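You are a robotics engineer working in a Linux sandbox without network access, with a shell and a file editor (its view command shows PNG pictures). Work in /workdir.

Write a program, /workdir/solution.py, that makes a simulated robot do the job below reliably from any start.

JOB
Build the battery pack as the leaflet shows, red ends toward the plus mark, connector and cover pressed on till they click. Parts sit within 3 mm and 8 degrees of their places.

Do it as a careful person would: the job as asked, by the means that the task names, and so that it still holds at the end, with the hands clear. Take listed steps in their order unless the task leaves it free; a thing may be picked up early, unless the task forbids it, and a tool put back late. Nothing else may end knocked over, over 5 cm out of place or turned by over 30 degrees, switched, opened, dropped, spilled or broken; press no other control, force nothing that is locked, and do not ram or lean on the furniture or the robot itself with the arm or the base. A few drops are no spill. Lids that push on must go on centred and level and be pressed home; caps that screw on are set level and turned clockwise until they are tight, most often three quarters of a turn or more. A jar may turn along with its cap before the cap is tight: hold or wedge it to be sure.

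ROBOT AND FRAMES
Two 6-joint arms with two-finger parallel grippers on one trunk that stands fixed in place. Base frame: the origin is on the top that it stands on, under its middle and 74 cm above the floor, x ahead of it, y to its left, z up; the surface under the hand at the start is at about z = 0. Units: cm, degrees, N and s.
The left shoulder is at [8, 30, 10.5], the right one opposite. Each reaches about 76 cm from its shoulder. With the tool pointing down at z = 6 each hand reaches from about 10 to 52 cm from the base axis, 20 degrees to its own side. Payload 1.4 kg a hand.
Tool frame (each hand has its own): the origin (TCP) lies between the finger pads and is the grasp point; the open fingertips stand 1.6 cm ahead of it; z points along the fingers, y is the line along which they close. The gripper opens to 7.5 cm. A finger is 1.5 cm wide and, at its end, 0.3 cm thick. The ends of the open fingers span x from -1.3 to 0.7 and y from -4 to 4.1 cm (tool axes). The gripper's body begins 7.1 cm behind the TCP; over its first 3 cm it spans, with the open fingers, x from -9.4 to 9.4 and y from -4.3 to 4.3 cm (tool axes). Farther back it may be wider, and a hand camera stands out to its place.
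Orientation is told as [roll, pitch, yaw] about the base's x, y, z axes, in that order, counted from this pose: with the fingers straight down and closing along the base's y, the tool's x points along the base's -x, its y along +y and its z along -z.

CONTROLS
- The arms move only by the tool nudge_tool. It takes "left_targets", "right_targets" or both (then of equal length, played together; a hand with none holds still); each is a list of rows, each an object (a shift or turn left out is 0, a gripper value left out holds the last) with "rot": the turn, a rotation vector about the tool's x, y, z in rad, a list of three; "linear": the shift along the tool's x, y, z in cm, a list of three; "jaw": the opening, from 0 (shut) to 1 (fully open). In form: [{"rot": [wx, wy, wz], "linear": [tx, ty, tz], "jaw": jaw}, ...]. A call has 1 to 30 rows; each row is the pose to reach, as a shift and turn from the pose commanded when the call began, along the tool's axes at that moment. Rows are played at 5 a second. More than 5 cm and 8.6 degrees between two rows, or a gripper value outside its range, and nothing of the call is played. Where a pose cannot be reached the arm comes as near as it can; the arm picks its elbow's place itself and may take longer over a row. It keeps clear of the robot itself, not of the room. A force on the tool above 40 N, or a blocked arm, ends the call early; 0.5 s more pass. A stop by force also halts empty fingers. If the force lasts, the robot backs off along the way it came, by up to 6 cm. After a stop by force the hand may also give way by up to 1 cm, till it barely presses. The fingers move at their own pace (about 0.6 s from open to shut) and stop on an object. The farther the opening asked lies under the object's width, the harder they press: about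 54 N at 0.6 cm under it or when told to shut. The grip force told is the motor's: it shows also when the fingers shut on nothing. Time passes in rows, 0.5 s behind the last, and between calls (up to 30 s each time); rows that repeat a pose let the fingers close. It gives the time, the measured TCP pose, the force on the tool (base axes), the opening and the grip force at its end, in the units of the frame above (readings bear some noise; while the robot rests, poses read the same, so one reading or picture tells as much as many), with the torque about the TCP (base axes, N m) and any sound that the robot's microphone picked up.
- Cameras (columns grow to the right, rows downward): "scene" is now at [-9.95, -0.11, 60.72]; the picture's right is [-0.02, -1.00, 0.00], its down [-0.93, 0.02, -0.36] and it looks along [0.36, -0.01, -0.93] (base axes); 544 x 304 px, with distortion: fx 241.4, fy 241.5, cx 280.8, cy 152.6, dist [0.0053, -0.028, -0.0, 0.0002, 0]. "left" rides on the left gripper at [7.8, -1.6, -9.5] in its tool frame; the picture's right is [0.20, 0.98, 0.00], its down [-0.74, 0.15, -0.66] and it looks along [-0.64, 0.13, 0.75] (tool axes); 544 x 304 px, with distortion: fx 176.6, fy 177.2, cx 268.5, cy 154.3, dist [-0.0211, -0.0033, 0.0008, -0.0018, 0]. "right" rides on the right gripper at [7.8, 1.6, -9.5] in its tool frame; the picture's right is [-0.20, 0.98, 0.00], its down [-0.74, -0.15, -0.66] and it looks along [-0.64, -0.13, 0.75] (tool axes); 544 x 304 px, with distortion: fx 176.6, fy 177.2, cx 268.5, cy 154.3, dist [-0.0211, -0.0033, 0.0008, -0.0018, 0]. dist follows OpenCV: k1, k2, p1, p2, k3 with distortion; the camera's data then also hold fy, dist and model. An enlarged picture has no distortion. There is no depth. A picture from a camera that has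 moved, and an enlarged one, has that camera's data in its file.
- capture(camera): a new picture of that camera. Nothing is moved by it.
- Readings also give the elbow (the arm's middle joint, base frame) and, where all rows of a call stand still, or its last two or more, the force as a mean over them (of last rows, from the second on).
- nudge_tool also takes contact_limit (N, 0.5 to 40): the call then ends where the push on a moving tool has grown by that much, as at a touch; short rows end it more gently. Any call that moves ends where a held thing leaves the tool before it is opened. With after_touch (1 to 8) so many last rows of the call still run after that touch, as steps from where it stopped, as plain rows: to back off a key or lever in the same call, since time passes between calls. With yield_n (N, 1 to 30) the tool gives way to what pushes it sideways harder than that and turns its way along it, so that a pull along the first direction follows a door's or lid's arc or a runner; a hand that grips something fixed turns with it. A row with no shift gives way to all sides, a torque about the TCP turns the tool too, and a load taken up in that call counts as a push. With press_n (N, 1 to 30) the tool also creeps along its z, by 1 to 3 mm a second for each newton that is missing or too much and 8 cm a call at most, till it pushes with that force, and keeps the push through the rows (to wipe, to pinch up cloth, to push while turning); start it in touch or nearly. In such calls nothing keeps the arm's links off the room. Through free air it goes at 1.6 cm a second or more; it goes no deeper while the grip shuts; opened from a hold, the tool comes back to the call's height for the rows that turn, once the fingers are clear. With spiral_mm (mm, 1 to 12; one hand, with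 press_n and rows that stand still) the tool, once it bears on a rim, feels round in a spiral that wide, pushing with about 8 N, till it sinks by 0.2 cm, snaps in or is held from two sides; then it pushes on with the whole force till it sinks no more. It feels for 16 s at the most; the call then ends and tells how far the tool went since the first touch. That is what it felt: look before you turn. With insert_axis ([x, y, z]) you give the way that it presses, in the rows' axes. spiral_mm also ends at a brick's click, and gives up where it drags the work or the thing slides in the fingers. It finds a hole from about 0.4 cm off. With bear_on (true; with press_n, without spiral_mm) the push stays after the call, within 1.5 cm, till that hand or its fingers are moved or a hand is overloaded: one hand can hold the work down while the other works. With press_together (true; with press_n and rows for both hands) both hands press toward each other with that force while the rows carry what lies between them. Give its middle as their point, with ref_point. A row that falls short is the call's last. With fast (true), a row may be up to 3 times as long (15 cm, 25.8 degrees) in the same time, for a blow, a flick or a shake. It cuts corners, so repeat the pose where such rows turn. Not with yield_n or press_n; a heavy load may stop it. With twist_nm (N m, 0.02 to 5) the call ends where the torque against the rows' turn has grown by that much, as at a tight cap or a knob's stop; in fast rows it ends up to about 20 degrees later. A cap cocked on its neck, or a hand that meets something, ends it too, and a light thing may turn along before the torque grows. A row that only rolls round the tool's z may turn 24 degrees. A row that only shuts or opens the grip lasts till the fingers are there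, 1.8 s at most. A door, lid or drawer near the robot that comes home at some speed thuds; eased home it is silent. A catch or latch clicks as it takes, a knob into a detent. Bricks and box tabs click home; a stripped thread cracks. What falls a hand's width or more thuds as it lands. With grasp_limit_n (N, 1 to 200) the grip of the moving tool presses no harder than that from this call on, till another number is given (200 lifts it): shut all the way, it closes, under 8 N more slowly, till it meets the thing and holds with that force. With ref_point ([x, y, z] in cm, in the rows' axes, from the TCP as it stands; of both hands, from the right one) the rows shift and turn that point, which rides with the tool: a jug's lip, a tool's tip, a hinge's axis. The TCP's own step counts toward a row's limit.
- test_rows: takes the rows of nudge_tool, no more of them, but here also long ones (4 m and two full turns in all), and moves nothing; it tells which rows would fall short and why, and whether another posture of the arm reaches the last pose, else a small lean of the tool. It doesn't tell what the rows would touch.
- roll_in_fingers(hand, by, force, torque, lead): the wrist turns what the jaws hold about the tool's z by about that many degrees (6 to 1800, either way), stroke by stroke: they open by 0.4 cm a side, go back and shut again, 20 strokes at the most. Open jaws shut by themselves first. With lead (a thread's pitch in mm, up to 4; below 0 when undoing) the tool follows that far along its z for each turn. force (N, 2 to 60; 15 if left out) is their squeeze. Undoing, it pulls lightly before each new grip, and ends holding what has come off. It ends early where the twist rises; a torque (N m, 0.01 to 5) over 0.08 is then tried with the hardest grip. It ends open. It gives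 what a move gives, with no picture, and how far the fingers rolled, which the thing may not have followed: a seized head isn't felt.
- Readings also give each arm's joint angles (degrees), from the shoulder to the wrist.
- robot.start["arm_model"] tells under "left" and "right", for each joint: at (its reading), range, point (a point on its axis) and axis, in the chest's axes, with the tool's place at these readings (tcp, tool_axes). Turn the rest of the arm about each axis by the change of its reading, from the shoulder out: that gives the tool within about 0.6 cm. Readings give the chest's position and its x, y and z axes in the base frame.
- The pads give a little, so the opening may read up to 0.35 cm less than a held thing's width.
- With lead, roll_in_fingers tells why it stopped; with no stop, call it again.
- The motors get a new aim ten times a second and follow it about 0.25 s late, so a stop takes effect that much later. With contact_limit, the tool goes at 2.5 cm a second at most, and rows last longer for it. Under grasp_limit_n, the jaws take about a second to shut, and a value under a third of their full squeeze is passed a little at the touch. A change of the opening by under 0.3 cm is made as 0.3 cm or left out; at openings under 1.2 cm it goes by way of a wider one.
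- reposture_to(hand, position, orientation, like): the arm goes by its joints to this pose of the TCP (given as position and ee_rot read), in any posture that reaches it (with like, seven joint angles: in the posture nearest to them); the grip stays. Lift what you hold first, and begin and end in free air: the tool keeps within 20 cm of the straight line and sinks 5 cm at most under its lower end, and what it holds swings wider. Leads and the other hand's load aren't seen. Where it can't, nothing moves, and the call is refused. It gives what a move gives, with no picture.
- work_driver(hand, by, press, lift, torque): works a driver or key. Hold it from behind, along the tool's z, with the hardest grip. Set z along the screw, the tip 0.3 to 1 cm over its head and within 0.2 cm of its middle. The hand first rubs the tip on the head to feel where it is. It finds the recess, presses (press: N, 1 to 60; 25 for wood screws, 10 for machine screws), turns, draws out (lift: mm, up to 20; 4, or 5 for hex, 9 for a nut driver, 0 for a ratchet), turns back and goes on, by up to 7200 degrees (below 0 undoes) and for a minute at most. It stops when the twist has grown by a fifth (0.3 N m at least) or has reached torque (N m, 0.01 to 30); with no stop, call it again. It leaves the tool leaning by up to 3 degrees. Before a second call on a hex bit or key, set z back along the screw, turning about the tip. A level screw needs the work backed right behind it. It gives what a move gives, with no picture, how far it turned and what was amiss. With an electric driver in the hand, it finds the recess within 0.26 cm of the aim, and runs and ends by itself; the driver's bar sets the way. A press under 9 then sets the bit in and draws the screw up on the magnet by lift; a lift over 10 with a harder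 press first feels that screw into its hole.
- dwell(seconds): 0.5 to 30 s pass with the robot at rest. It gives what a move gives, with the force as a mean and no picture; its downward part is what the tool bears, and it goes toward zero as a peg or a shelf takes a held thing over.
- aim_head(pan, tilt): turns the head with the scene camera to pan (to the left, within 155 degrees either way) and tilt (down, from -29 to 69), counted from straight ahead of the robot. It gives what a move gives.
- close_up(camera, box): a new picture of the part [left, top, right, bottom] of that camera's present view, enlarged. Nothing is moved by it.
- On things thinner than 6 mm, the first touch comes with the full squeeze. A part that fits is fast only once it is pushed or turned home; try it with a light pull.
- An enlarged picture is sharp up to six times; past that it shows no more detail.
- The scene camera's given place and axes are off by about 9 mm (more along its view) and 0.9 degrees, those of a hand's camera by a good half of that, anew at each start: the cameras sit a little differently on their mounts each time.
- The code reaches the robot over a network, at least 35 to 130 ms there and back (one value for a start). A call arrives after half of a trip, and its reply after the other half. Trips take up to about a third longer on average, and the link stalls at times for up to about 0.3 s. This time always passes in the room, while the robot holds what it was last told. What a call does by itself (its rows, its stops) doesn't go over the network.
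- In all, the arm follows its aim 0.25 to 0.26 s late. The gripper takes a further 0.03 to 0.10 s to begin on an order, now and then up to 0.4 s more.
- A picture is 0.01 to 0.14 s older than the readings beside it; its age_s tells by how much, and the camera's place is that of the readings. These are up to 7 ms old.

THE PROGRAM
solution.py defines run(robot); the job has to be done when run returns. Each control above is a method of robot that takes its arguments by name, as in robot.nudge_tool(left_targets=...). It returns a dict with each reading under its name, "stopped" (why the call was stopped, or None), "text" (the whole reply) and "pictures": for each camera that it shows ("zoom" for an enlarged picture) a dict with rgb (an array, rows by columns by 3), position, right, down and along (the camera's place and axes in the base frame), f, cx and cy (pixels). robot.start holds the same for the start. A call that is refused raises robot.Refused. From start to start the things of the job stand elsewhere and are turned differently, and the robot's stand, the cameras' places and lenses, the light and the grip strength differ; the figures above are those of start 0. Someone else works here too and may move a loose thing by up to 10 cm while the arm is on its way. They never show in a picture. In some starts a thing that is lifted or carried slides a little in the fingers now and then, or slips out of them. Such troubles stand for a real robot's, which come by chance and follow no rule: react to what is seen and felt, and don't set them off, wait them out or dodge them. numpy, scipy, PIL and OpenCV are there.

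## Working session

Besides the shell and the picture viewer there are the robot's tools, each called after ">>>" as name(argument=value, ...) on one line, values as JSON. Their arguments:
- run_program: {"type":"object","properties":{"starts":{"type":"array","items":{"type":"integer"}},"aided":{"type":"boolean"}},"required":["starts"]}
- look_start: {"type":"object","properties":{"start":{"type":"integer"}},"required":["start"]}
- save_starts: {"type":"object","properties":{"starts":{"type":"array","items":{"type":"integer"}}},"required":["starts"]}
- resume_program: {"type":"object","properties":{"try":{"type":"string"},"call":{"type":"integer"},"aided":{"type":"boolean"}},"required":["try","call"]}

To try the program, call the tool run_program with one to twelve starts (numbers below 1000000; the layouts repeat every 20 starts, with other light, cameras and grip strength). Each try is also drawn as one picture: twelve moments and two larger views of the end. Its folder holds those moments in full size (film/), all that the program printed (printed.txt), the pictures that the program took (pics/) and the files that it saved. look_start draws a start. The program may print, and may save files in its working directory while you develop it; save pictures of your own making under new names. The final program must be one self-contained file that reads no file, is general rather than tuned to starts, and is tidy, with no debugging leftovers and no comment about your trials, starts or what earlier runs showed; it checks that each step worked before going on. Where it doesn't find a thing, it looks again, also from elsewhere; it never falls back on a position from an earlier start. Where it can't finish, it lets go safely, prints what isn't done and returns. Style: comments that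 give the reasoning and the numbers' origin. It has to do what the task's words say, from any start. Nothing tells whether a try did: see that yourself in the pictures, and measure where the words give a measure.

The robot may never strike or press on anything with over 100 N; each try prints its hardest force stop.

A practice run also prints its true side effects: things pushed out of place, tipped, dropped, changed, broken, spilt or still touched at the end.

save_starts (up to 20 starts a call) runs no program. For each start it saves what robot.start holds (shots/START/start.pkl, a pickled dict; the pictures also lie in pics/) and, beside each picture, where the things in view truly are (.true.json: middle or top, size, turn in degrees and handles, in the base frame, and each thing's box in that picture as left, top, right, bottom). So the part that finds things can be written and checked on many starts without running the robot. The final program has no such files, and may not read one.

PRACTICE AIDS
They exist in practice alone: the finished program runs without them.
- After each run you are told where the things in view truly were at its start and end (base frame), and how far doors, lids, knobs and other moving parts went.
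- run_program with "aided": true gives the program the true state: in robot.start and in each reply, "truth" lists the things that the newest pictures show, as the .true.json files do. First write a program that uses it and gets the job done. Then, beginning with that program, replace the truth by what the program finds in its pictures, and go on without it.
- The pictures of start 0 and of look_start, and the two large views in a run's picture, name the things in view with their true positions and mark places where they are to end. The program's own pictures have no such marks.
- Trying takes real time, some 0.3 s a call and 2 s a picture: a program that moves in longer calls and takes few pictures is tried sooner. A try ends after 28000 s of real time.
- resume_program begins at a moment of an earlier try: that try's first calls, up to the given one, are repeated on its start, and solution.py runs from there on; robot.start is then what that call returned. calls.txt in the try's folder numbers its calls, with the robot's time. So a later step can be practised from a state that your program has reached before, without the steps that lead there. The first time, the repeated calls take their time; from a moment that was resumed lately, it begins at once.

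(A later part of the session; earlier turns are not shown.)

View /tmp/g0.png

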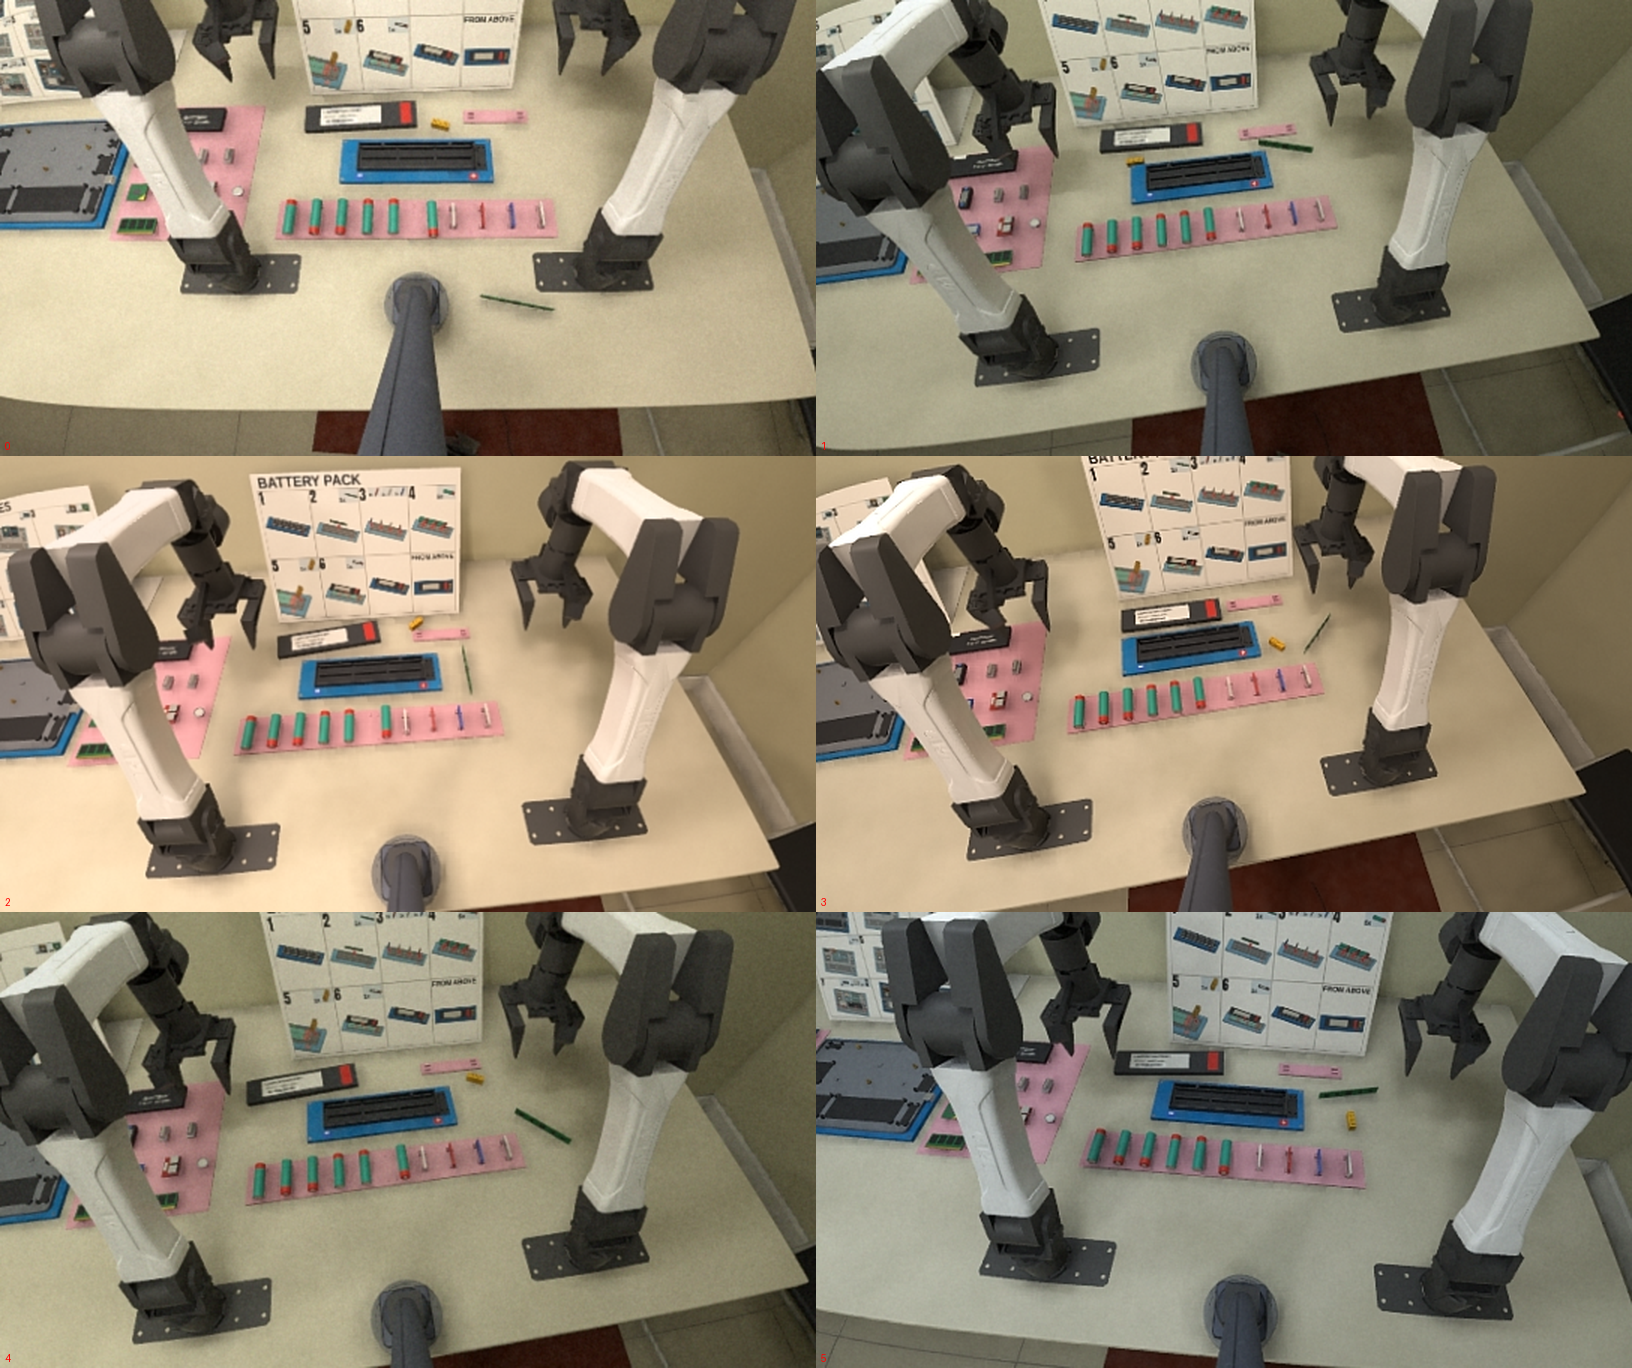

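View /tmp/g1.png

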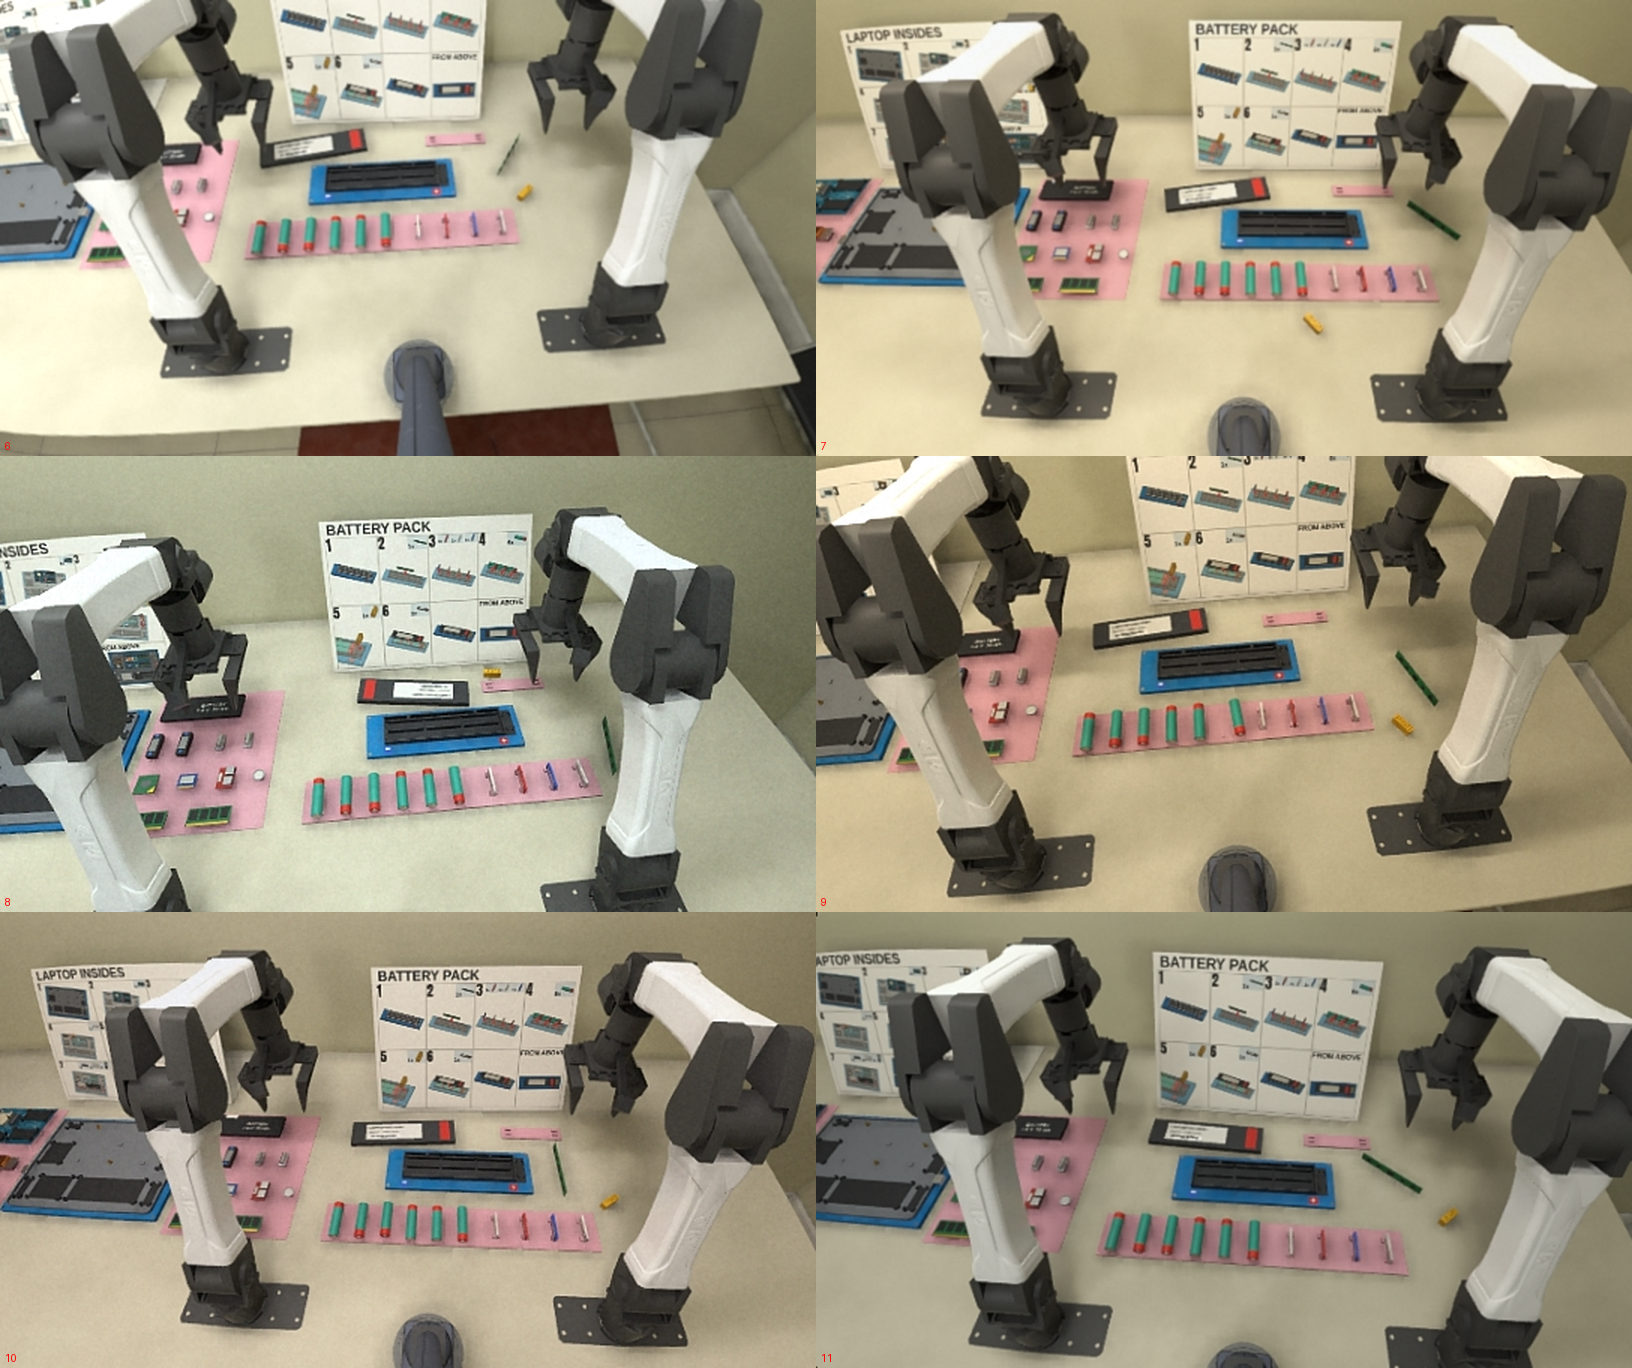

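```bash
cd /workdir; python3 -c "
import json,pickle
for i in range(20):
    s=pickle.load(open(f'shots/{i}/start.pkl','rb'))
    t=json.load(open(f'shots/{i}/pics/000_scene.true.json'))
    d={}
    for o in t['things']: d.setdefault(o['name'],[]).append(o)
    f=lambda o:'(%.1f,%.1f,%.1f y%d t%d)'%(*o['centre'],o['yaw'],o['tilt'])
    print(i,'c1',f(d['battery cell'][0]),'c6',f(d['battery cell'][-1]),len(d['battery cell']),'B',*[f(o) for o in d.get('protection board',[])],'K',*[f(o) for o in d.get('battery connector',[])],'C',*[f(o) for o in d.get('battery cover',[])])
"
cat > solution.py <<'E'
import numpy as np
from PIL import Image
def run(robot):
    def sv(r,n,c='zoom'):
        Image.fromarray(r['pictures'][c]['rgb']).save(n+'.png')
        print(n,{k:v for k,v in r['pictures'][c].items() if k!='rgb'},r['pictures'][c]['rgb'].shape)
    print(robot.start.get('truth'))
    print([a for a in dir(robot) if not a.startswith('_')])
    sv(robot.close_up(camera='scene',box=[160,10,300,130]),'leaf')
    sv(robot.close_up(camera='scene',box=[165,25,240,70]),'l1')
    sv(robot.close_up(camera='scene',box=[230,20,315,70]),'l2')
    sv(robot.close_up(camera='scene',box=[170,65,250,115]),'l3')
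    sv(robot.close_up(camera='scene',box=[235,60,315,110]),'l4')
    sv(robot.close_up(camera='scene',box=[195,122,300,170]),'case')
    sv(robot.close_up(camera='scene',box=[250,150,340,200]),'plates')
    r=robot.close_up(camera='scene',box=[245,95,335,165])
    sv(r,'conn')
    print(r['text'])
    print(r.keys())
E
```

```text
0 c1 (15.9,22.5,1.5 y90 t90) c6 (15.4,-2.8,1.4 y92 t90) 6 B (0.6,-16.3,0.9 y78 t0) K (36.0,-4.7,0.8 y-18 t0) C (38.2,11.1,0.6 y-87 t0)
1 c1 (25.9,22.5,1.5 y90 t90) c6 (25.9,-0.5,1.5 y90 t90) 6 B (43.1,-19.0,0.9 y-109 t0) K (43.5,13.5,0.8 y-179 t0) C (50.0,9.8,0.6 y-92 t0)
2 c1 (25.9,27.5,1.5 y90 t90) c6 (26.2,2.2,1.4 y90 t90) 6 B (37.7,-15.1,0.9 y0 t0) K (51.6,-5.5,0.8 y-139 t0) C (48.5,14.1,0.6 y-82 t0)
3 c1 (25.9,22.5,1.5 y90 t90) c6 (25.9,-0.5,1.5 y90 t90) 6 B (36.6,-27.7,0.9 y-44 t0) K (35.3,-18.3,0.8 y131 t0) C (47.6,3.3,0.6 y-91 t0)
4 c1 (25.9,22.5,1.5 y90 t90) c6 (26.0,-2.7,1.4 y91 t90) 6 B (30.1,-30.4,0.9 y-137 t0) K (43.8,-20.3,0.8 y152 t0) C (47.7,15.3,0.6 y-85 t0)
5 c1 (25.9,27.5,1.5 y90 t90) c6 (25.5,4.5,1.5 y90 t90) 6 B (42.7,-18.4,0.9 y102 t0) K (35.9,-18.4,0.8 y-87 t0) C (47.6,18.2,0.6 y-85 t0)
6 c1 (25.9,27.5,1.5 y90 t90) c6 (25.9,4.5,1.5 y90 t90) 6 B (42.8,-21.6,0.9 y-32 t0) K (32.9,-23.0,0.8 y-138 t0) C (47.7,19.5,0.6 y-81 t0)
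7 c1 (25.9,12.5,1.5 y90 t90) c6 (25.9,-10.5,1.5 y90 t90) 6 B (40.0,-38.7,0.9 y41 t0) K (17.6,-11.9,0.8 y-51 t0) C (46.9,5.7,0.6 y-80 t0)
8 c1 (25.9,12.5,1.5 y90 t90) c6 (25.9,-10.5,1.5 y90 t90) 6 B (31.6,-39.7,0.9 y166 t0) K (51.6,-22.3,0.8 y-7 t0) C (48.0,-5.2,0.6 y82 t0)
9 c1 (25.9,22.5,1.5 y90 t90) c6 (26.1,-2.3,1.4 y95 t90) 6 B (31.4,-34.9,0.9 y-164 t0) K (22.3,-29.6,0.8 y121 t0) C (48.5,12.8,0.6 y-85 t0)
10 c1 (20.9,17.5,1.5 y90 t90) c6 (20.9,-5.5,1.5 y90 t90) 6 B (34.1,-25.4,0.9 y1 t0) K (26.9,-33.5,0.8 y-146 t0) C (42.2,6.8,0.6 y-86 t0)
11 c1 (20.9,22.5,1.5 y90 t90) c6 (20.9,-0.5,1.5 y90 t90) 6 B (36.1,-25.2,0.9 y-128 t0) K (27.6,-33.5,0.8 y-140 t0) C (42.9,9.9,0.6 y-93 t0)
12 c1 (20.9,22.5,1.5 y90 t90) c6 (20.9,-0.5,1.5 y90 t90) 6 B (33.4,-23.6,0.9 y29 t0) K (8.2,2.0,0.8 y35 t0) C (43.9,9.0,0.6 y-90 t0)
13 c1 (25.9,27.5,1.5 y90 t90) c6 (25.6,2.6,1.4 y86 t90) 6 B (36.4,-21.8,0.9 y-100 t0) K (26.9,-28.6,0.8 y124 t0) C (48.3,15.2,0.6 y-89 t0)
14 c1 (20.9,17.5,1.5 y90 t90) c6 (20.9,-5.5,1.5 y90 t90) 6 B (23.0,-37.6,0.9 y90 t0) K (33.6,-24.5,0.8 y101 t0) C (41.2,12.6,0.6 y-90 t0)
15 c1 (25.9,22.5,1.5 y90 t90) c6 (25.9,-0.5,1.5 y90 t90) 6 B (39.0,-22.3,0.9 y-16 t0) K (51.3,-27.4,0.8 y-12 t0) C (48.5,10.5,0.6 y-96 t0)
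16 c1 (25.9,22.5,1.5 y90 t90) c6 (26.0,-0.5,1.5 y90 t90) 6 B (45.2,-14.7,1.2 y-115 t7) K (34.3,-18.3,0.8 y-54 t0) C (47.6,10.7,0.6 y-90 t0)
17 c1 (25.9,22.5,1.5 y90 t90) c6 (26.3,-2.8,1.4 y92 t90) 6 B (43.9,-25.7,0.9 y-87 t0) K (34.0,-18.7,0.8 y-13 t0) C (48.5,13.1,0.6 y-88 t0)
18 c1 (25.9,32.5,1.5 y90 t90) c6 (26.0,6.6,1.4 y91 t90) 6 B (28.6,-22.6,0.9 y-45 t0) K (18.2,-0.1,0.8 y27 t0) C (46.3,22.9,0.6 y-73 t0)
19 c1 (20.9,17.5,1.5 y90 t90) c6 (20.9,-5.5,1.5 y90 t90) 6 B (1.8,-13.0,0.9 y-32 t0) K (38.5,-33.7,0.8 y22 t0) C (43.4,17.9,0.7 y-94 t1)
```

>>> run_program(starts=[2], aided=true)

```text
start 2: the program ran to its end; ended at 1 s after 8 calls; force stops 0; side effects: none; picture: runs/003_start2/film.png
truly, at the start (base frame, cm): battery cell middle [25.9, 27.5, 1.5], turned 90.0 degrees; battery cell middle [25.9, 22.9, 1.5], turned 90.0 degrees; battery cell middle [25.9, 18.3, 1.5], turned 90.0 degrees; battery cell middle [25.9, 13.7, 1.5], turned 90.0 degrees; battery cell middle [25.9, 9.1, 1.5], turned 90.0 degrees; battery cell middle [26.2, 2.2, 1.4], turned 90.0 degrees; blue contact plate middle [25.9, -11.9, 1.4], turned -90.0 degrees; white contact plate middle [25.9, -17.1, 1.4], turned -90.0 degrees; protection board middle [37.7, -15.1, 0.9], turned 0.0 degrees; battery connector middle [51.6, -5.5, 0.8], turned -139.0 degrees; battery cover middle [48.5, 14.1, 0.6], turned -82.0 degrees; lid hinge middle [38.9, 41.0, 1.4], turned 0.0 degrees; coin cell middle [31.4, 38.0, 1.0], turned -90.0 degrees; port board middle [31.4, 43.5, 1.3], turned -90.0 degrees; lid hinge middle [38.9, 46.0, 1.4], turned 0.0 degrees; radio card middle [31.4, 50.0, 1.0], turned -90.0 degrees
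truly, at the end (base frame, cm): battery cell middle [25.9, 27.5, 1.5], turned 90.0 degrees; battery cell middle [25.9, 22.9, 1.5], turned 90.0 degrees; battery cell middle [25.9, 18.3, 1.5], turned 90.0 degrees; battery cell middle [25.9, 13.7, 1.5], turned 90.0 degrees; battery cell middle [25.9, 9.1, 1.5], turned 90.0 degrees; battery cell middle [26.2, 2.2, 1.4], turned 90.0 degrees; blue contact plate middle [25.9, -11.9, 1.4], turned -90.0 degrees; white contact plate middle [25.9, -17.1, 1.4], turned -90.0 degrees; protection board middle [37.7, -15.1, 0.9], turned 0.0 degrees; battery connector middle [51.6, -5.5, 0.8], turned -139.0 degrees; battery cover middle [48.5, 14.1, 0.6], turned -82.0 degrees; lid hinge middle [38.9, 41.0, 1.4], turned 0.0 degrees; coin cell middle [31.4, 38.0, 1.0], turned -90.0 degrees; port board middle [31.4, 43.5, 1.3], turned -90.0 degrees; lid hinge middle [38.9, 46.0, 1.4], turned 0.0 degrees; radio card middle [31.4, 50.0, 1.0], turned -90.0 degrees
, 'size': [2.8, 4.0, 1.0], 'yaw': -90.0, 'tilt': 0, 'foot_top_z': [0.8, 1.8]}, {'name': 'lid hinge', 'centre': [38.9, 46.0, 1.4], 'size': [3.2, 1.4, 1.2], 'yaw': 0.0, 'tilt': 0, 'foot_top_z': [0.8, 2.1]}, {'name': 'radio card', 'centre': [31.4, 50.0, 1.0], 'size': [3.0, 2.7, 0.4], 'yaw': -90.0, 'tilt': 0, 'foot_top_z': [0.8, 1.2]}]
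['Refused', 'start']
leaf {'position': array([-8.12, -0.87, 62.39]), 'right': array([-0.1099, -0.9939,  0.    ]), 'down': array([-0.8158,  0.0902, -0.5713]), 'along': array([ 0.5678, -0.0628, -0.8207]), 'f': 623.4, 'cx': 402.1, 'cy': 364.4, 'age_s': 0.087} (307, 544, 3)
l1 {'position': array([-8.12, -0.87, 62.39]), 'right': array([-0.1099, -0.9939,  0.    ]), 'down': array([-0.8158,  0.0902, -0.5713]), 'along': array([ 0.5678, -0.0628, -0.8207]), 'f': 1653.2, 'cx': 801.2, 'cy': 863.4, 'age_s': 0.09} (307, 544, 3)
l2 {'position': array([-8.12, -0.87, 62.39]), 'right': array([-0.1099, -0.9939,  0.    ]), 'down': array([-0.8158,  0.0902, -0.5713]), 'along': array([ 0.5678, -0.0628, -0.8207]), 'f': 1503.2, 'cx': 323.2, 'cy': 812.9, 'age_s': 0.093} (307, 544, 3)
l3 {'position': array([-8.12, -0.87, 62.39]), 'right': array([-0.1099, -0.9939,  0.    ]), 'down': array([-0.8158,  0.0902, -0.5713]), 'along': array([ 0.5678, -0.0628, -0.8207]), 'f': 1503.2, 'cx': 706.0, 'cy': 537.2, 'age_s': 0.087} (307, 544, 3)
l4 {'position': array([-8.12, -0.87, 62.39]), 'right': array([-0.1099, -0.9939,  0.    ]), 'down': array([-0.8158,  0.0902, -0.5713]), 'along': array([ 0.5678, -0.0628, -0.8207]), 'f': 1509.0, 'cx': 307.7, 'cy': 569.0, 'age_s': 0.09} (307, 544, 3)
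case {'position': array([-8.12, -0.87, 62.39]), 'right': array([-0.1099, -0.9939,  0.    ]), 'down': array([-0.8158,  0.0902, -0.5713]), 'along': array([ 0.5678, -0.0628, -0.8207]), 'f': 1272.0, 'cx': 444.5, 'cy': 187.7, 'age_s': 0.074} (307, 544, 3)
plates {'position': array([-8.12, -0.87, 62.39]), 'right': array([-0.1099, -0.9939,  0.    ]), 'down': array([-0.8158,  0.0902, -0.5713]), 'along': array([ 0.5678, -0.0628, -0.8207]), 'f': 1484.2, 'cx': 186.1, 'cy': 18.2, 'age_s': 0.077} (307, 544, 3)
conn {'position': array([-8.12, -0.87, 62.39]), 'right': array([-0.1099, -0.9939,  0.    ]), 'down': array([-0.8158,  0.0902, -0.5713]), 'along': array([ 0.5678, -0.0628, -0.8207]), 'f': 1077.0, 'cx': 231.5, 'cy': 252.7, 'age_s': 0.094} (307, 544, 3)
4.39 times; it has an f, cx and cy of its own
dict_keys(['stopped', 'text', '4.39 times; it has an f, cx and cy of its own', 'truth', 'pictures'])
```

```bash
cd /workdir; ls -R runs/003_start2; cat > mont.py <<'E'
import sys
from PIL import Image, ImageDraw
def mont(files,out,cols=2,scale=1.5):
    ims=[Image.open(f).convert('RGB') for f in files]
    w=int(max(i.width for i in ims)*scale);h=int(max(i.height for i in ims)*scale)
    rows=(len(ims)+cols-1)//cols
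    W=Image.new('RGB',(w*cols,h*rows))
    for k,i in enumerate(ims):
        j=i.resize((int(i.width*scale),int(i.height*scale)),Image.LANCZOS)
        ImageDraw.Draw(j).text((3,3),files[k].split('/')[-1],fill=(255,0,255))
        W.paste(j,((k%cols)*w,(k//cols)*h))
    W.save(out)
if __name__=='__main__':
    mont(sys.argv[4:],sys.argv[1],int(sys.argv[2]),float(sys.argv[3]))
E
cd runs/003_start2; python3 ../../mont.py /tmp/m.png 2 1.5 $(find . -name l1.png -o -name l2.png -o -name l3.png -o -name l4.png -o -name case.png -o -name plates.png | sort)
```

```text
runs/003_start2:
calls.txt
case.png
conn.png
film
film.png
l1.png
l2.png
l3.png
l4.png
leaf.png
pics
plates.png
printed.txt
solution.py

runs/003_start2/film:
00_0s.png
01_0s.png
02_0s.png
03_0s.png
04_0s.png
05_0s.png
06_1s.png
07_1s.png
08_1s.png
09_1s.png
10_1s.png
11_1s.png

runs/003_start2/pics:
000_left.json
000_left.png
000_right.json
000_right.png
000_scene.json
000_scene.png
001_zoom.json
001_zoom.png
002_zoom.json
002_zoom.png
003_zoom.json
003_zoom.png
004_zoom.json
004_zoom.png
005_zoom.json
005_zoom.png
006_zoom.json
006_zoom.png
007_zoom.json
007_zoom.png
008_zoom.json
008_zoom.png
```

View /tmp/m.png

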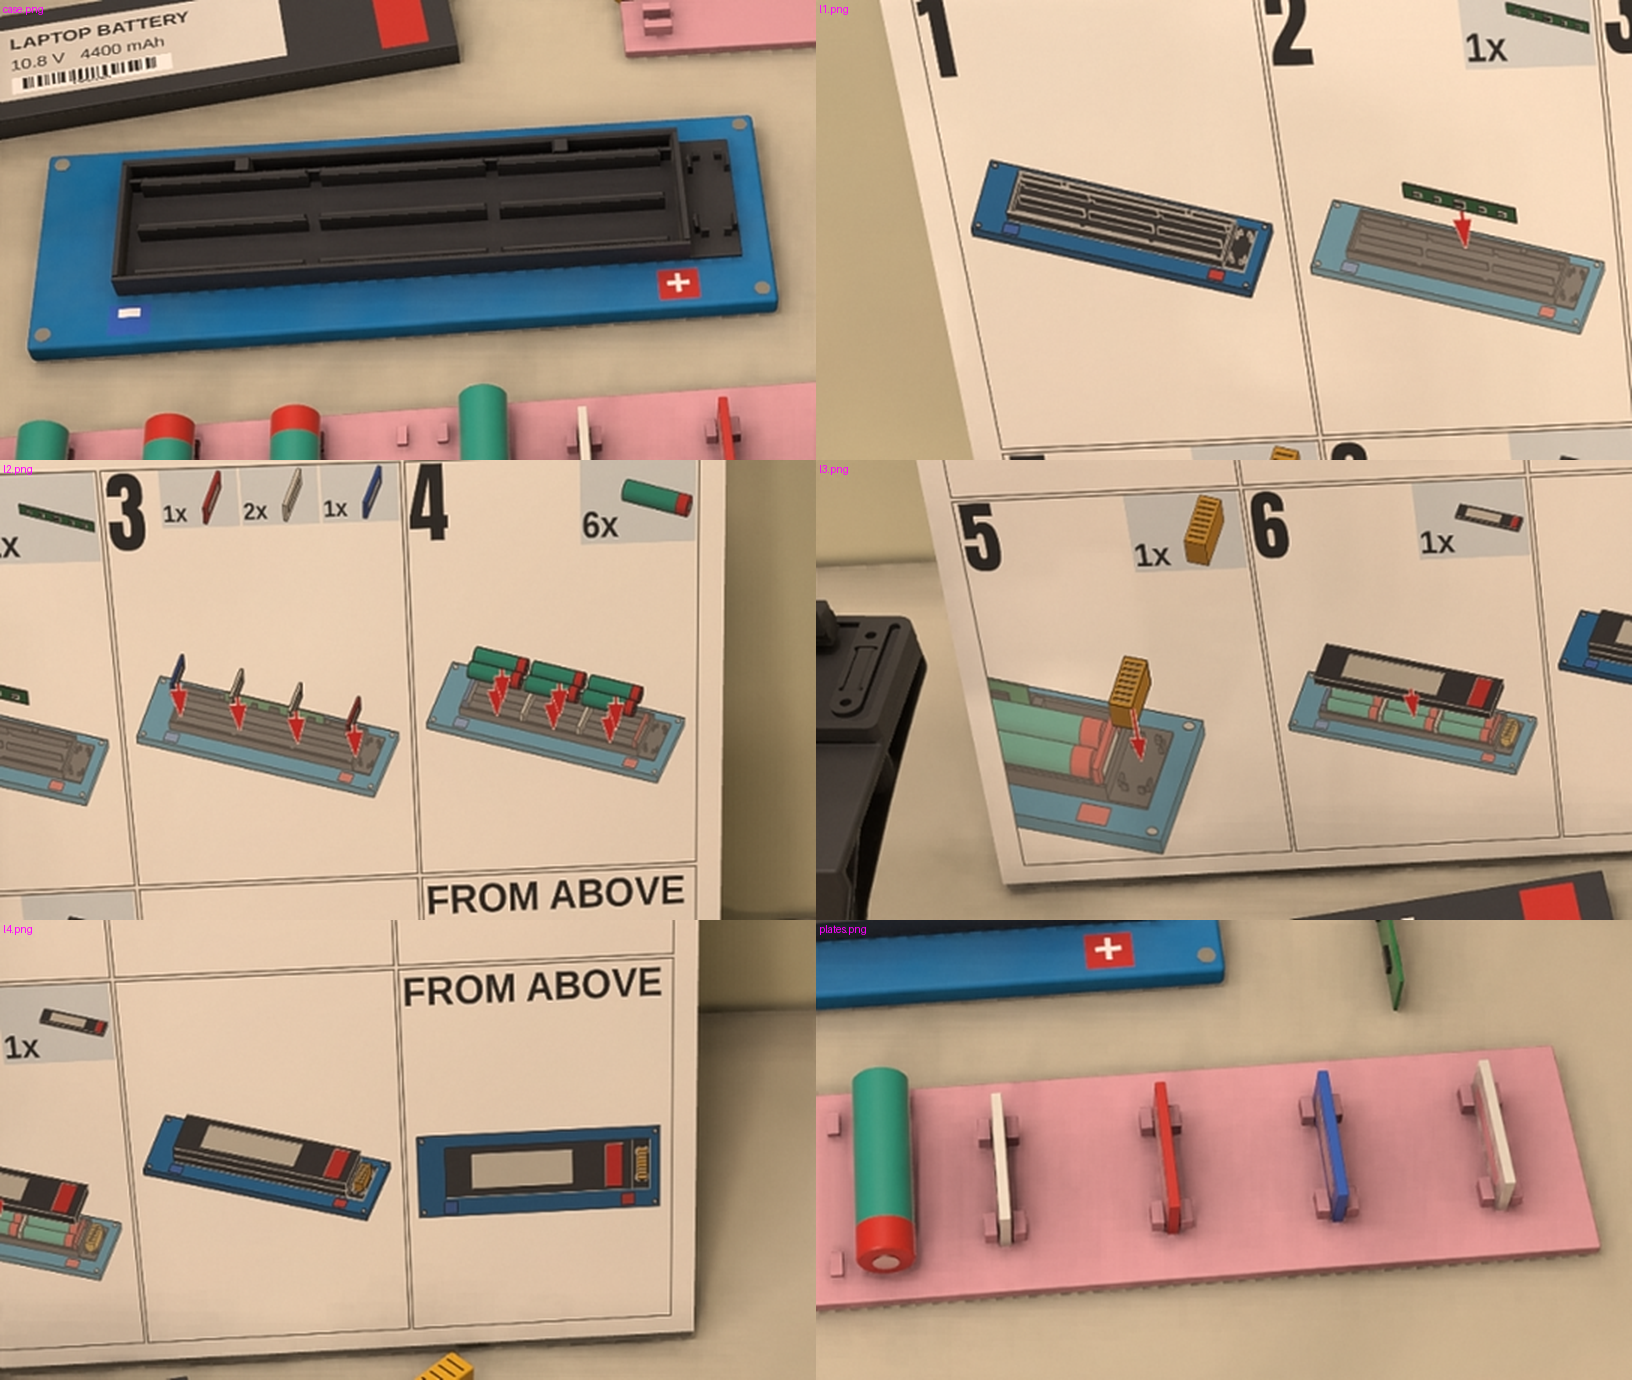

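View /workdir/runs/003_start2/film.png

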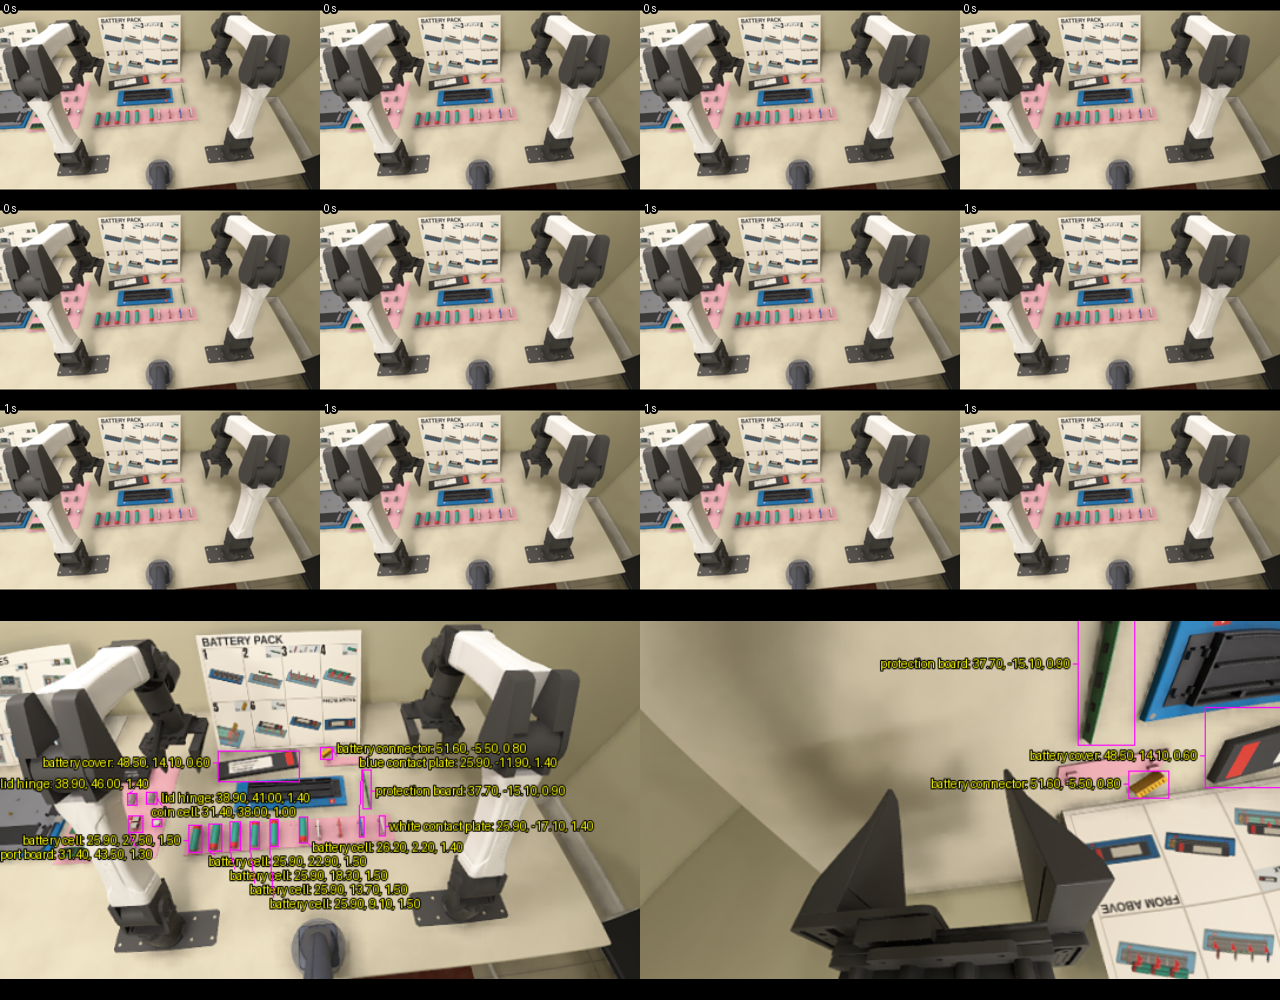

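```bash
cd /workdir; cat runs/003_start2/calls.txt; head -c 3000 runs/003_start2/printed.txt; python3 -c "
from PIL import Image
print(Image.open('runs/003_start2/film/00_0s.png').size, Image.open('runs/003_start2/film.png').size)"; which gcc g++ cc; python3 -c "import numba" ; pip list 2>/dev/null | head -50
```

```text
1 0.1 s close_up
2 0.2 s close_up
3 0.4 s close_up
4 0.6 s close_up
5 0.7 s close_up
6 0.9 s close_up
7 1.0 s close_up
8 1.2 s close_up
[{'name': 'battery cell', 'centre': [25.9, 27.5, 1.5], 'size': [1.8, 1.8, 6.5], 'yaw': 90.0, 'tilt': 90, 'foot_top_z': [0.5, 2.4]}, {'name': 'battery cell', 'centre': [25.9, 22.9, 1.5], 'size': [1.8, 1.8, 6.5], 'yaw': 90.0, 'tilt': 90, 'foot_top_z': [0.5, 2.4]}, {'name': 'battery cell', 'centre': [25.9, 18.3, 1.5], 'size': [1.8, 1.8, 6.5], 'yaw': 90.0, 'tilt': 90, 'foot_top_z': [0.5, 2.4]}, {'name': 'battery cell', 'centre': [25.9, 13.7, 1.5], 'size': [1.8, 1.8, 6.5], 'yaw': 90.0, 'tilt': 90, 'foot_top_z': [0.5, 2.4]}, {'name': 'battery cell', 'centre': [25.9, 9.1, 1.5], 'size': [1.8, 1.8, 6.5], 'yaw': 90.0, 'tilt': 90, 'foot_top_z': [0.5, 2.4]}, {'name': 'battery cell', 'centre': [26.2, 2.2, 1.4], 'size': [1.8, 1.8, 6.5], 'yaw': 90.0, 'tilt': 90, 'foot_top_z': [0.5, 2.3]}, {'name': 'blue contact plate', 'centre': [25.9, -11.9, 1.4], 'size': [0.4, 4.5, 1.8], 'yaw': -90.0, 'tilt': 0, 'foot_top_z': [0.5, 2.4]}, {'name': 'white contact plate', 'centre': [25.9, -17.1, 1.4], 'size': [0.4, 4.5, 1.8], 'yaw': -90.0, 'tilt': 0, 'foot_top_z': [0.5, 2.4]}, {'name': 'protection board', 'centre': [37.7, -15.1, 0.9], 'size': [12.0, 0.5, 1.8], 'yaw': 0.0, 'tilt': 0, 'foot_top_z': [0.0, 1.9]}, {'name': 'battery connector', 'centre': [51.6, -5.5, 0.8], 'size': [1.2, 3.6, 1.6], 'yaw': -139.0, 'tilt': 0, 'foot_top_z': [0.0, 1.6]}, {'name':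 'battery cover', 'centre': [48.5, 14.1, 0.6], 'size': [22.4, 5.9, 1.2], 'yaw': -82.0, 'tilt': 0, 'foot_top_z': [0.0, 1.3]}, {'name': 'lid hinge', 'centre': [38.9, 41.0, 1.4], 'size': [3.2, 1.4, 1.2], 'yaw': 0.0, 'tilt': 0, 'foot_top_z': [0.8, 2.1]}, {'name': 'coin cell', 'centre': [31.4, 38.0, 1.0], 'size': [2.0, 2.0, 0.3], 'yaw': -90.0, 'tilt': 0, 'foot_top_z': [0.8, 1.1]}, {'name': 'port board', 'centre': [31.4, 43.5, 1.3], 'size': [2.8, 4.0, 1.0], 'yaw': -90.0, 'tilt': 0, 'foot_top_z': [0.8, 1.8]}, {'name': 'lid hinge', 'centre': [38.9, 46.0, 1.4], 'size': [3.2, 1.4, 1.2], 'yaw': 0.0, 'tilt': 0, 'foot_top_z': [0.8, 2.1]}, {'name': 'radio card', 'centre': [31.4, 50.0, 1.0], 'size': [3.0, 2.7, 0.4], 'yaw': -90.0, 'tilt': 0, 'foot_top_z': [0.8, 1.2]}]
['Refused', 'start']
leaf {'position': array([-8.12, -0.87, 62.39]), 'right': array([-0.1099, -0.9939,  0.    ]), 'down': array([-0.8158,  0.0902, -0.5713]), 'along': array([ 0.5678, -0.0628, -0.8207]), 'f': 623.4, 'cx': 402.1, 'cy': 364.4, 'age_s': 0.087} (307, 544, 3)
l1 {'position': array([-8.12, -0.87, 62.39]), 'right': array([-0.1099, -0.9939,  0.    ]), 'down': array([-0.8158,  0.0902, -0.5713]), 'along': array([ 0.5678, -0.0628, -0.8207]), 'f': 1653.2, 'cx': 801.2, 'cy': 863.4, 'age_s': 0.09} (307, 544, 3)
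l2 {'position': array([-8.12, -0.87, 62.39]), 'right': array([-0.1099, -0.9939,  0.    ]), 'down': array([-0.8158,  0.0902, -0.5713]), 'along': array([ 0.5678, -0.0628, -0.8207]), 'f': 1503.2, 'cx': 323.2, 'cy': 812.9, 'age_s': 0.093} (307, 544, 3)
l3 {'position': array([-8.12, -0.87, 62.39]), 'right': array([-0.1099, -0.9939,  0.    ]), 'down': array([-0.8158,  0.0902, -0.(640, 400) (1280, 1000)which: no gcc in (/usr/local/sbin:/usr/local/bin:/usr/sbin:/usr/bin:/sbin:/bin)
which: no g++ in (/usr/local/sbin:/usr/local/bin:/usr/sbin:/usr/bin:/sbin:/bin)
which: no cc in (/usr/local/sbin:/usr/local/bin:/usr/sbin:/usr/bin:/sbin:/bin)
Traceback (most recent call last):
  File "<string>", line 1, in <module>
    import numba
ModuleNotFoundError: No module named 'numba'
```

```bash
mkdir -p /workdir/dev; cd /workdir; cat > dev/exp0.py <<'E'
import numpy as np, pickle, time
from scipy.spatial.transform import Rotation as Rot
R0=np.diag([-1.,1,-1])
def rpy2R(rpy): return Rot.from_euler('xyz',rpy,degrees=True).as_matrix()@R0
def T(R,p):
    M=np.eye(4);M[:3,:3]=R;M[:3,3]=p;return M
def pose(p,rpy): return T(rpy2R(rpy),p)
class Bot:
    def __init__(s,robot):
        s.r=robot; s.log=[('start',None,robot.start,0)]; s.last=robot.start
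        s.cmd={h:s.meas(h) for h in('left','right')}
    def meas(s,h): return pose(s.last[h+'_position'],s.last[h+'_ee_rot'])
    def call(s,name,tag=None,**k):
        t=time.time(); r=getattr(s.r,name)(**k); dt=time.time()-t
        s.log.append((name,dict(k,tag=tag,cmd={h:v.copy() for h,v in s.cmd.items()}),r,dt))
        if 'left_position' in r or 'right_position' in r: s.last={**s.last,**r}
        print(len(s.log)-1,name,tag,'%.2f'%dt,list(r.get('pictures',{}).keys()),r['stopped'])
        return r
    def go(s,h,G,jaw=None,step=3.,hold=1,tag=None,**k):
        D=np.linalg.inv(s.cmd[h])@G
        rv=Rot.from_matrix(D[:3,:3]).as_rotvec(); t=D[:3,3]
        n=int(max(1,np.ceil(np.linalg.norm(t)/step),np.ceil(np.degrees(np.linalg.norm(rv))/7)))
        rows=[]
        for i in list(range(1,n+1))+[n]*hold:
            row={'rot':list(map(float,rv*i/n)),'linear':list(map(float,t*i/n))}
            if jaw is not None: row['jaw']=jaw
            rows.append(row)
        s.cmd[h]=G.copy()
        r=s.call('nudge_tool',tag=tag,**{h+'_targets':rows},**k)
        E=np.linalg.inv(G)@s.meas(h)
        print('   err',np.round(s.meas(h)[:3,3]-G[:3,3],2),np.round(np.degrees(G[:3,:3]@Rot.from_matrix(E[:3,:3]).as_rotvec()),1),s.last[h+'_wrist_force'],s.last[h+'_joint angles'])
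        return r
    def save(s): pickle.dump(s.log,open('log.pkl','wb'))
E
cat dev/exp0.py > solution.py; cat >> solution.py <<'E'
def tiles(b,cam,tag,n=3,box=(0,0,544,304)):
    l,t,r,bo=box
    for j in range(n):
        for i in range(n):
            b.call('close_up',tag=tag,camera=cam,box=[l+(r-l)*i/n,t+(bo-t)*j/n,l+(r-l)*(i+1)/n,t+(bo-t)*(j+1)/n])
def run(robot):
    b=Bot(robot)
    try:
        r=b.go('right',pose([39,-12,12],[0,0,0]),tag='a'); print(r['text']); print(r.keys())
        r=b.call('capture',camera='right'); print(r['text'])
        b.go('right',pose([42,-12,8],[0,20,0]),tag='b')
        tiles(b,'right','b',3,(60,0,480,236))
        b.go('right',pose([37,-14,8],[0,0,90]),tag='c')
        tiles(b,'right','c',3,(60,0,480,236))
        r=b.call('dwell',seconds=1); print(r['text'])
        r=b.call('test_rows',right_targets=[{'linear':[-30,0,0]}]); print(r['text']); print(r.keys())
    finally: b.save()
E
```

```text
(no output)
```

>>> run_program(starts=[7], aided=true)

```text
start 7: the program ran to its end; ended at 9 s after 24 calls; force stops 0; side effects: none; picture: runs/004_start7/film.png
truly, at the start (base frame, cm): battery cell middle [25.9, 12.5, 1.5], turned 90.0 degrees; battery cell middle [25.9, 7.9, 1.5], turned 90.0 degrees; battery cell middle [25.9, 3.3, 1.5], turned 90.0 degrees; battery cell middle [25.9, -1.3, 1.5], turned 90.0 degrees; battery cell middle [25.9, -5.9, 1.5], turned 90.0 degrees; battery cell middle [25.9, -10.5, 1.5], turned 90.0 degrees; blue contact plate middle [25.9, -26.9, 1.4], turned -90.0 degrees; white contact plate middle [25.9, -16.5, 1.4], turned -90.0 degrees; white contact plate middle [25.9, -32.1, 1.4], turned -90.0 degrees; red contact plate middle [25.9, -21.7, 1.4], turned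 -90.0 degrees; protection board middle [40.0, -38.7, 0.9], turned 41.0 degrees; battery connector middle [17.6, -11.9, 0.8], turned -51.0 degrees; battery cover middle [46.9, 5.7, 0.6], turned -80.0 degrees; lid hinge middle [38.9, 31.0, 1.4], turned 0.0 degrees; lid hinge middle [38.9, 26.0, 1.4], turned 0.0 degrees; speaker middle [38.9, 37.3, 1.4], turned -90.0 degrees
truly, at the end (base frame, cm): battery cell middle [25.9, 12.5, 1.5], turned 90.0 degrees; battery cell middle [25.9, 7.9, 1.5], turned 90.0 degrees; battery cell middle [25.9, 3.3, 1.5], turned 90.0 degrees; battery cell middle [25.9, -1.3, 1.5], turned 90.0 degrees; battery cell middle [25.9, -5.9, 1.5], turned 90.0 degrees; battery cell middle [25.9, -10.5, 1.5], turned 90.0 degrees; blue contact plate middle [25.9, -26.9, 1.4], turned -90.0 degrees; white contact plate middle [25.9, -16.5, 1.4], turned -90.0 degrees; white contact plate middle [25.9, -32.1, 1.4], turned -90.0 degrees; red contact plate middle [25.9, -21.7, 1.4], turned -90.0 degrees; protection board middle [40.0, -38.7, 0.9], turned 41.0 degrees; battery connector middle [17.6, -11.9, 0.8], turned -51.0 degrees; battery cover middle [46.9, 5.7, 0.6], turned -80.0 degrees; lid hinge middle [38.9, 31.0, 1.4], turned 0.0 degrees; lid hinge middle [38.9, 26.0, 1.4], turned 0.0 degrees; speaker middle [38.9, 37.3, 1.4], turned -90.0 degrees
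, 'left_position', 'left_ee_rot', 'left_wrist_force', 'left_wrist_torque', 'left_finger_gap', 'left_grasp_force', 'left_joint angles', 'left_elbow', 'right_position', 'right_ee_rot', 'right_wrist_force', 'right_wrist_torque', 'right_finger_gap', 'right_grasp_force', 'right_joint angles', 'right_elbow', "right joints allow a turn about the tool's z of", 'chest position', 'chest axes', 'head pan, tilt', 'truth', 'pictures'])
2 capture None 0.52 ['right'] None
taken
3 nudge_tool b 0.63 [] None
   err [-2.62  0.06  3.21] [  0.  -16.7   0.2] [-1.4, -0.3, -1.6] [25.0, 37.7, 0.0, 57.9, 87.4, 88.6, 24.8]
4 close_up b 0.48 ['zoom'] None
5 close_up b 0.36 ['zoom'] None
6 close_up b 0.44 ['zoom'] None
7 close_up b 0.32 ['zoom'] None
8 close_up b 0.32 ['zoom'] None
9 close_up b 0.33 ['zoom'] None
10 close_up b 0.38 ['zoom'] None
11 close_up b 0.36 ['zoom'] None
12 close_up b 0.42 ['zoom'] None
13 nudge_tool c 2.56 [] None
   err [-2.28 -0.02  1.65] [  0.  -16.3  -0.4] [1.4, 0.1, 0.3] [40.2, 6.6, 0.0, 106.0, 54.8, 100.4, -50.5]
14 close_up c 0.66 ['zoom'] None
15 close_up c 0.39 ['zoom'] None
16 close_up c 0.39 ['zoom'] None
17 close_up c 0.35 ['zoom'] None
18 close_up c 0.40 ['zoom'] None
19 close_up c 0.37 ['zoom'] None
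20 close_up c 0.32 ['zoom'] None
21 close_up c 0.36 ['zoom'] None
22 close_up c 0.31 ['zoom'] None
23 dwell None 1.02 [] None
clock: 8.9
left_position: [39.79, 29.65, 12.22]
left_ee_rot: [-0.3, 1.3, 0.0]
left_wrist_force: [-0.2, 0.1, 0.4]
left_mean force: [0.33, -0.04, 0.02]
left_wrist_torque: [-0.02, -0.04, -0.03]
left_finger_gap: 7.49
left_grasp_force: 0.0
left_joint angles: [0.4, 26.0, 0.0, 73.4, 81.9, 89.7, 0.4]
left_elbow: [19.59, 29.92, 34.22]
right_position: [34.71, -14.01, 9.65]
right_ee_rot: [-16.3, -0.1, 89.6]
right_wrist_force: [0.3, 0.2, 0.3]
right_mean force: [0.78, 0.61, 0.39]
right_wrist_torque: [0.02, 0.01, -0.01]
right_finger_gap: 7.49
right_grasp_force: 0.1
right_joint angles: [40.3, 6.6, 0.0, 106.0, 54.8, 100.4, -50.5]
right_elbow: [9.81, -26.69, 36.7]
chest position: [0.0, 0.01, 10.5]
chest axes: [[1.0, 0.0, 0.0], [0.0, 1.0, 0.0], [0.0, 0.0, 1.0]]
head pan, tilt: [1.0, 53.4]
24 test_rows None 0.11 [] None
right hand would fall short: row 1 (row 1: joint 4 at its end (1 is at the shoulder); short by 7.1 cm and 0.0 degrees; no clear posture reaches the last pose from here; it does with the tool turned by [10.0, -11.0, 3.0] degrees about the base axes)
dict_keys(['stopped', 'text', 'right hand would fall short', 'truth', 'pictures'])
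```

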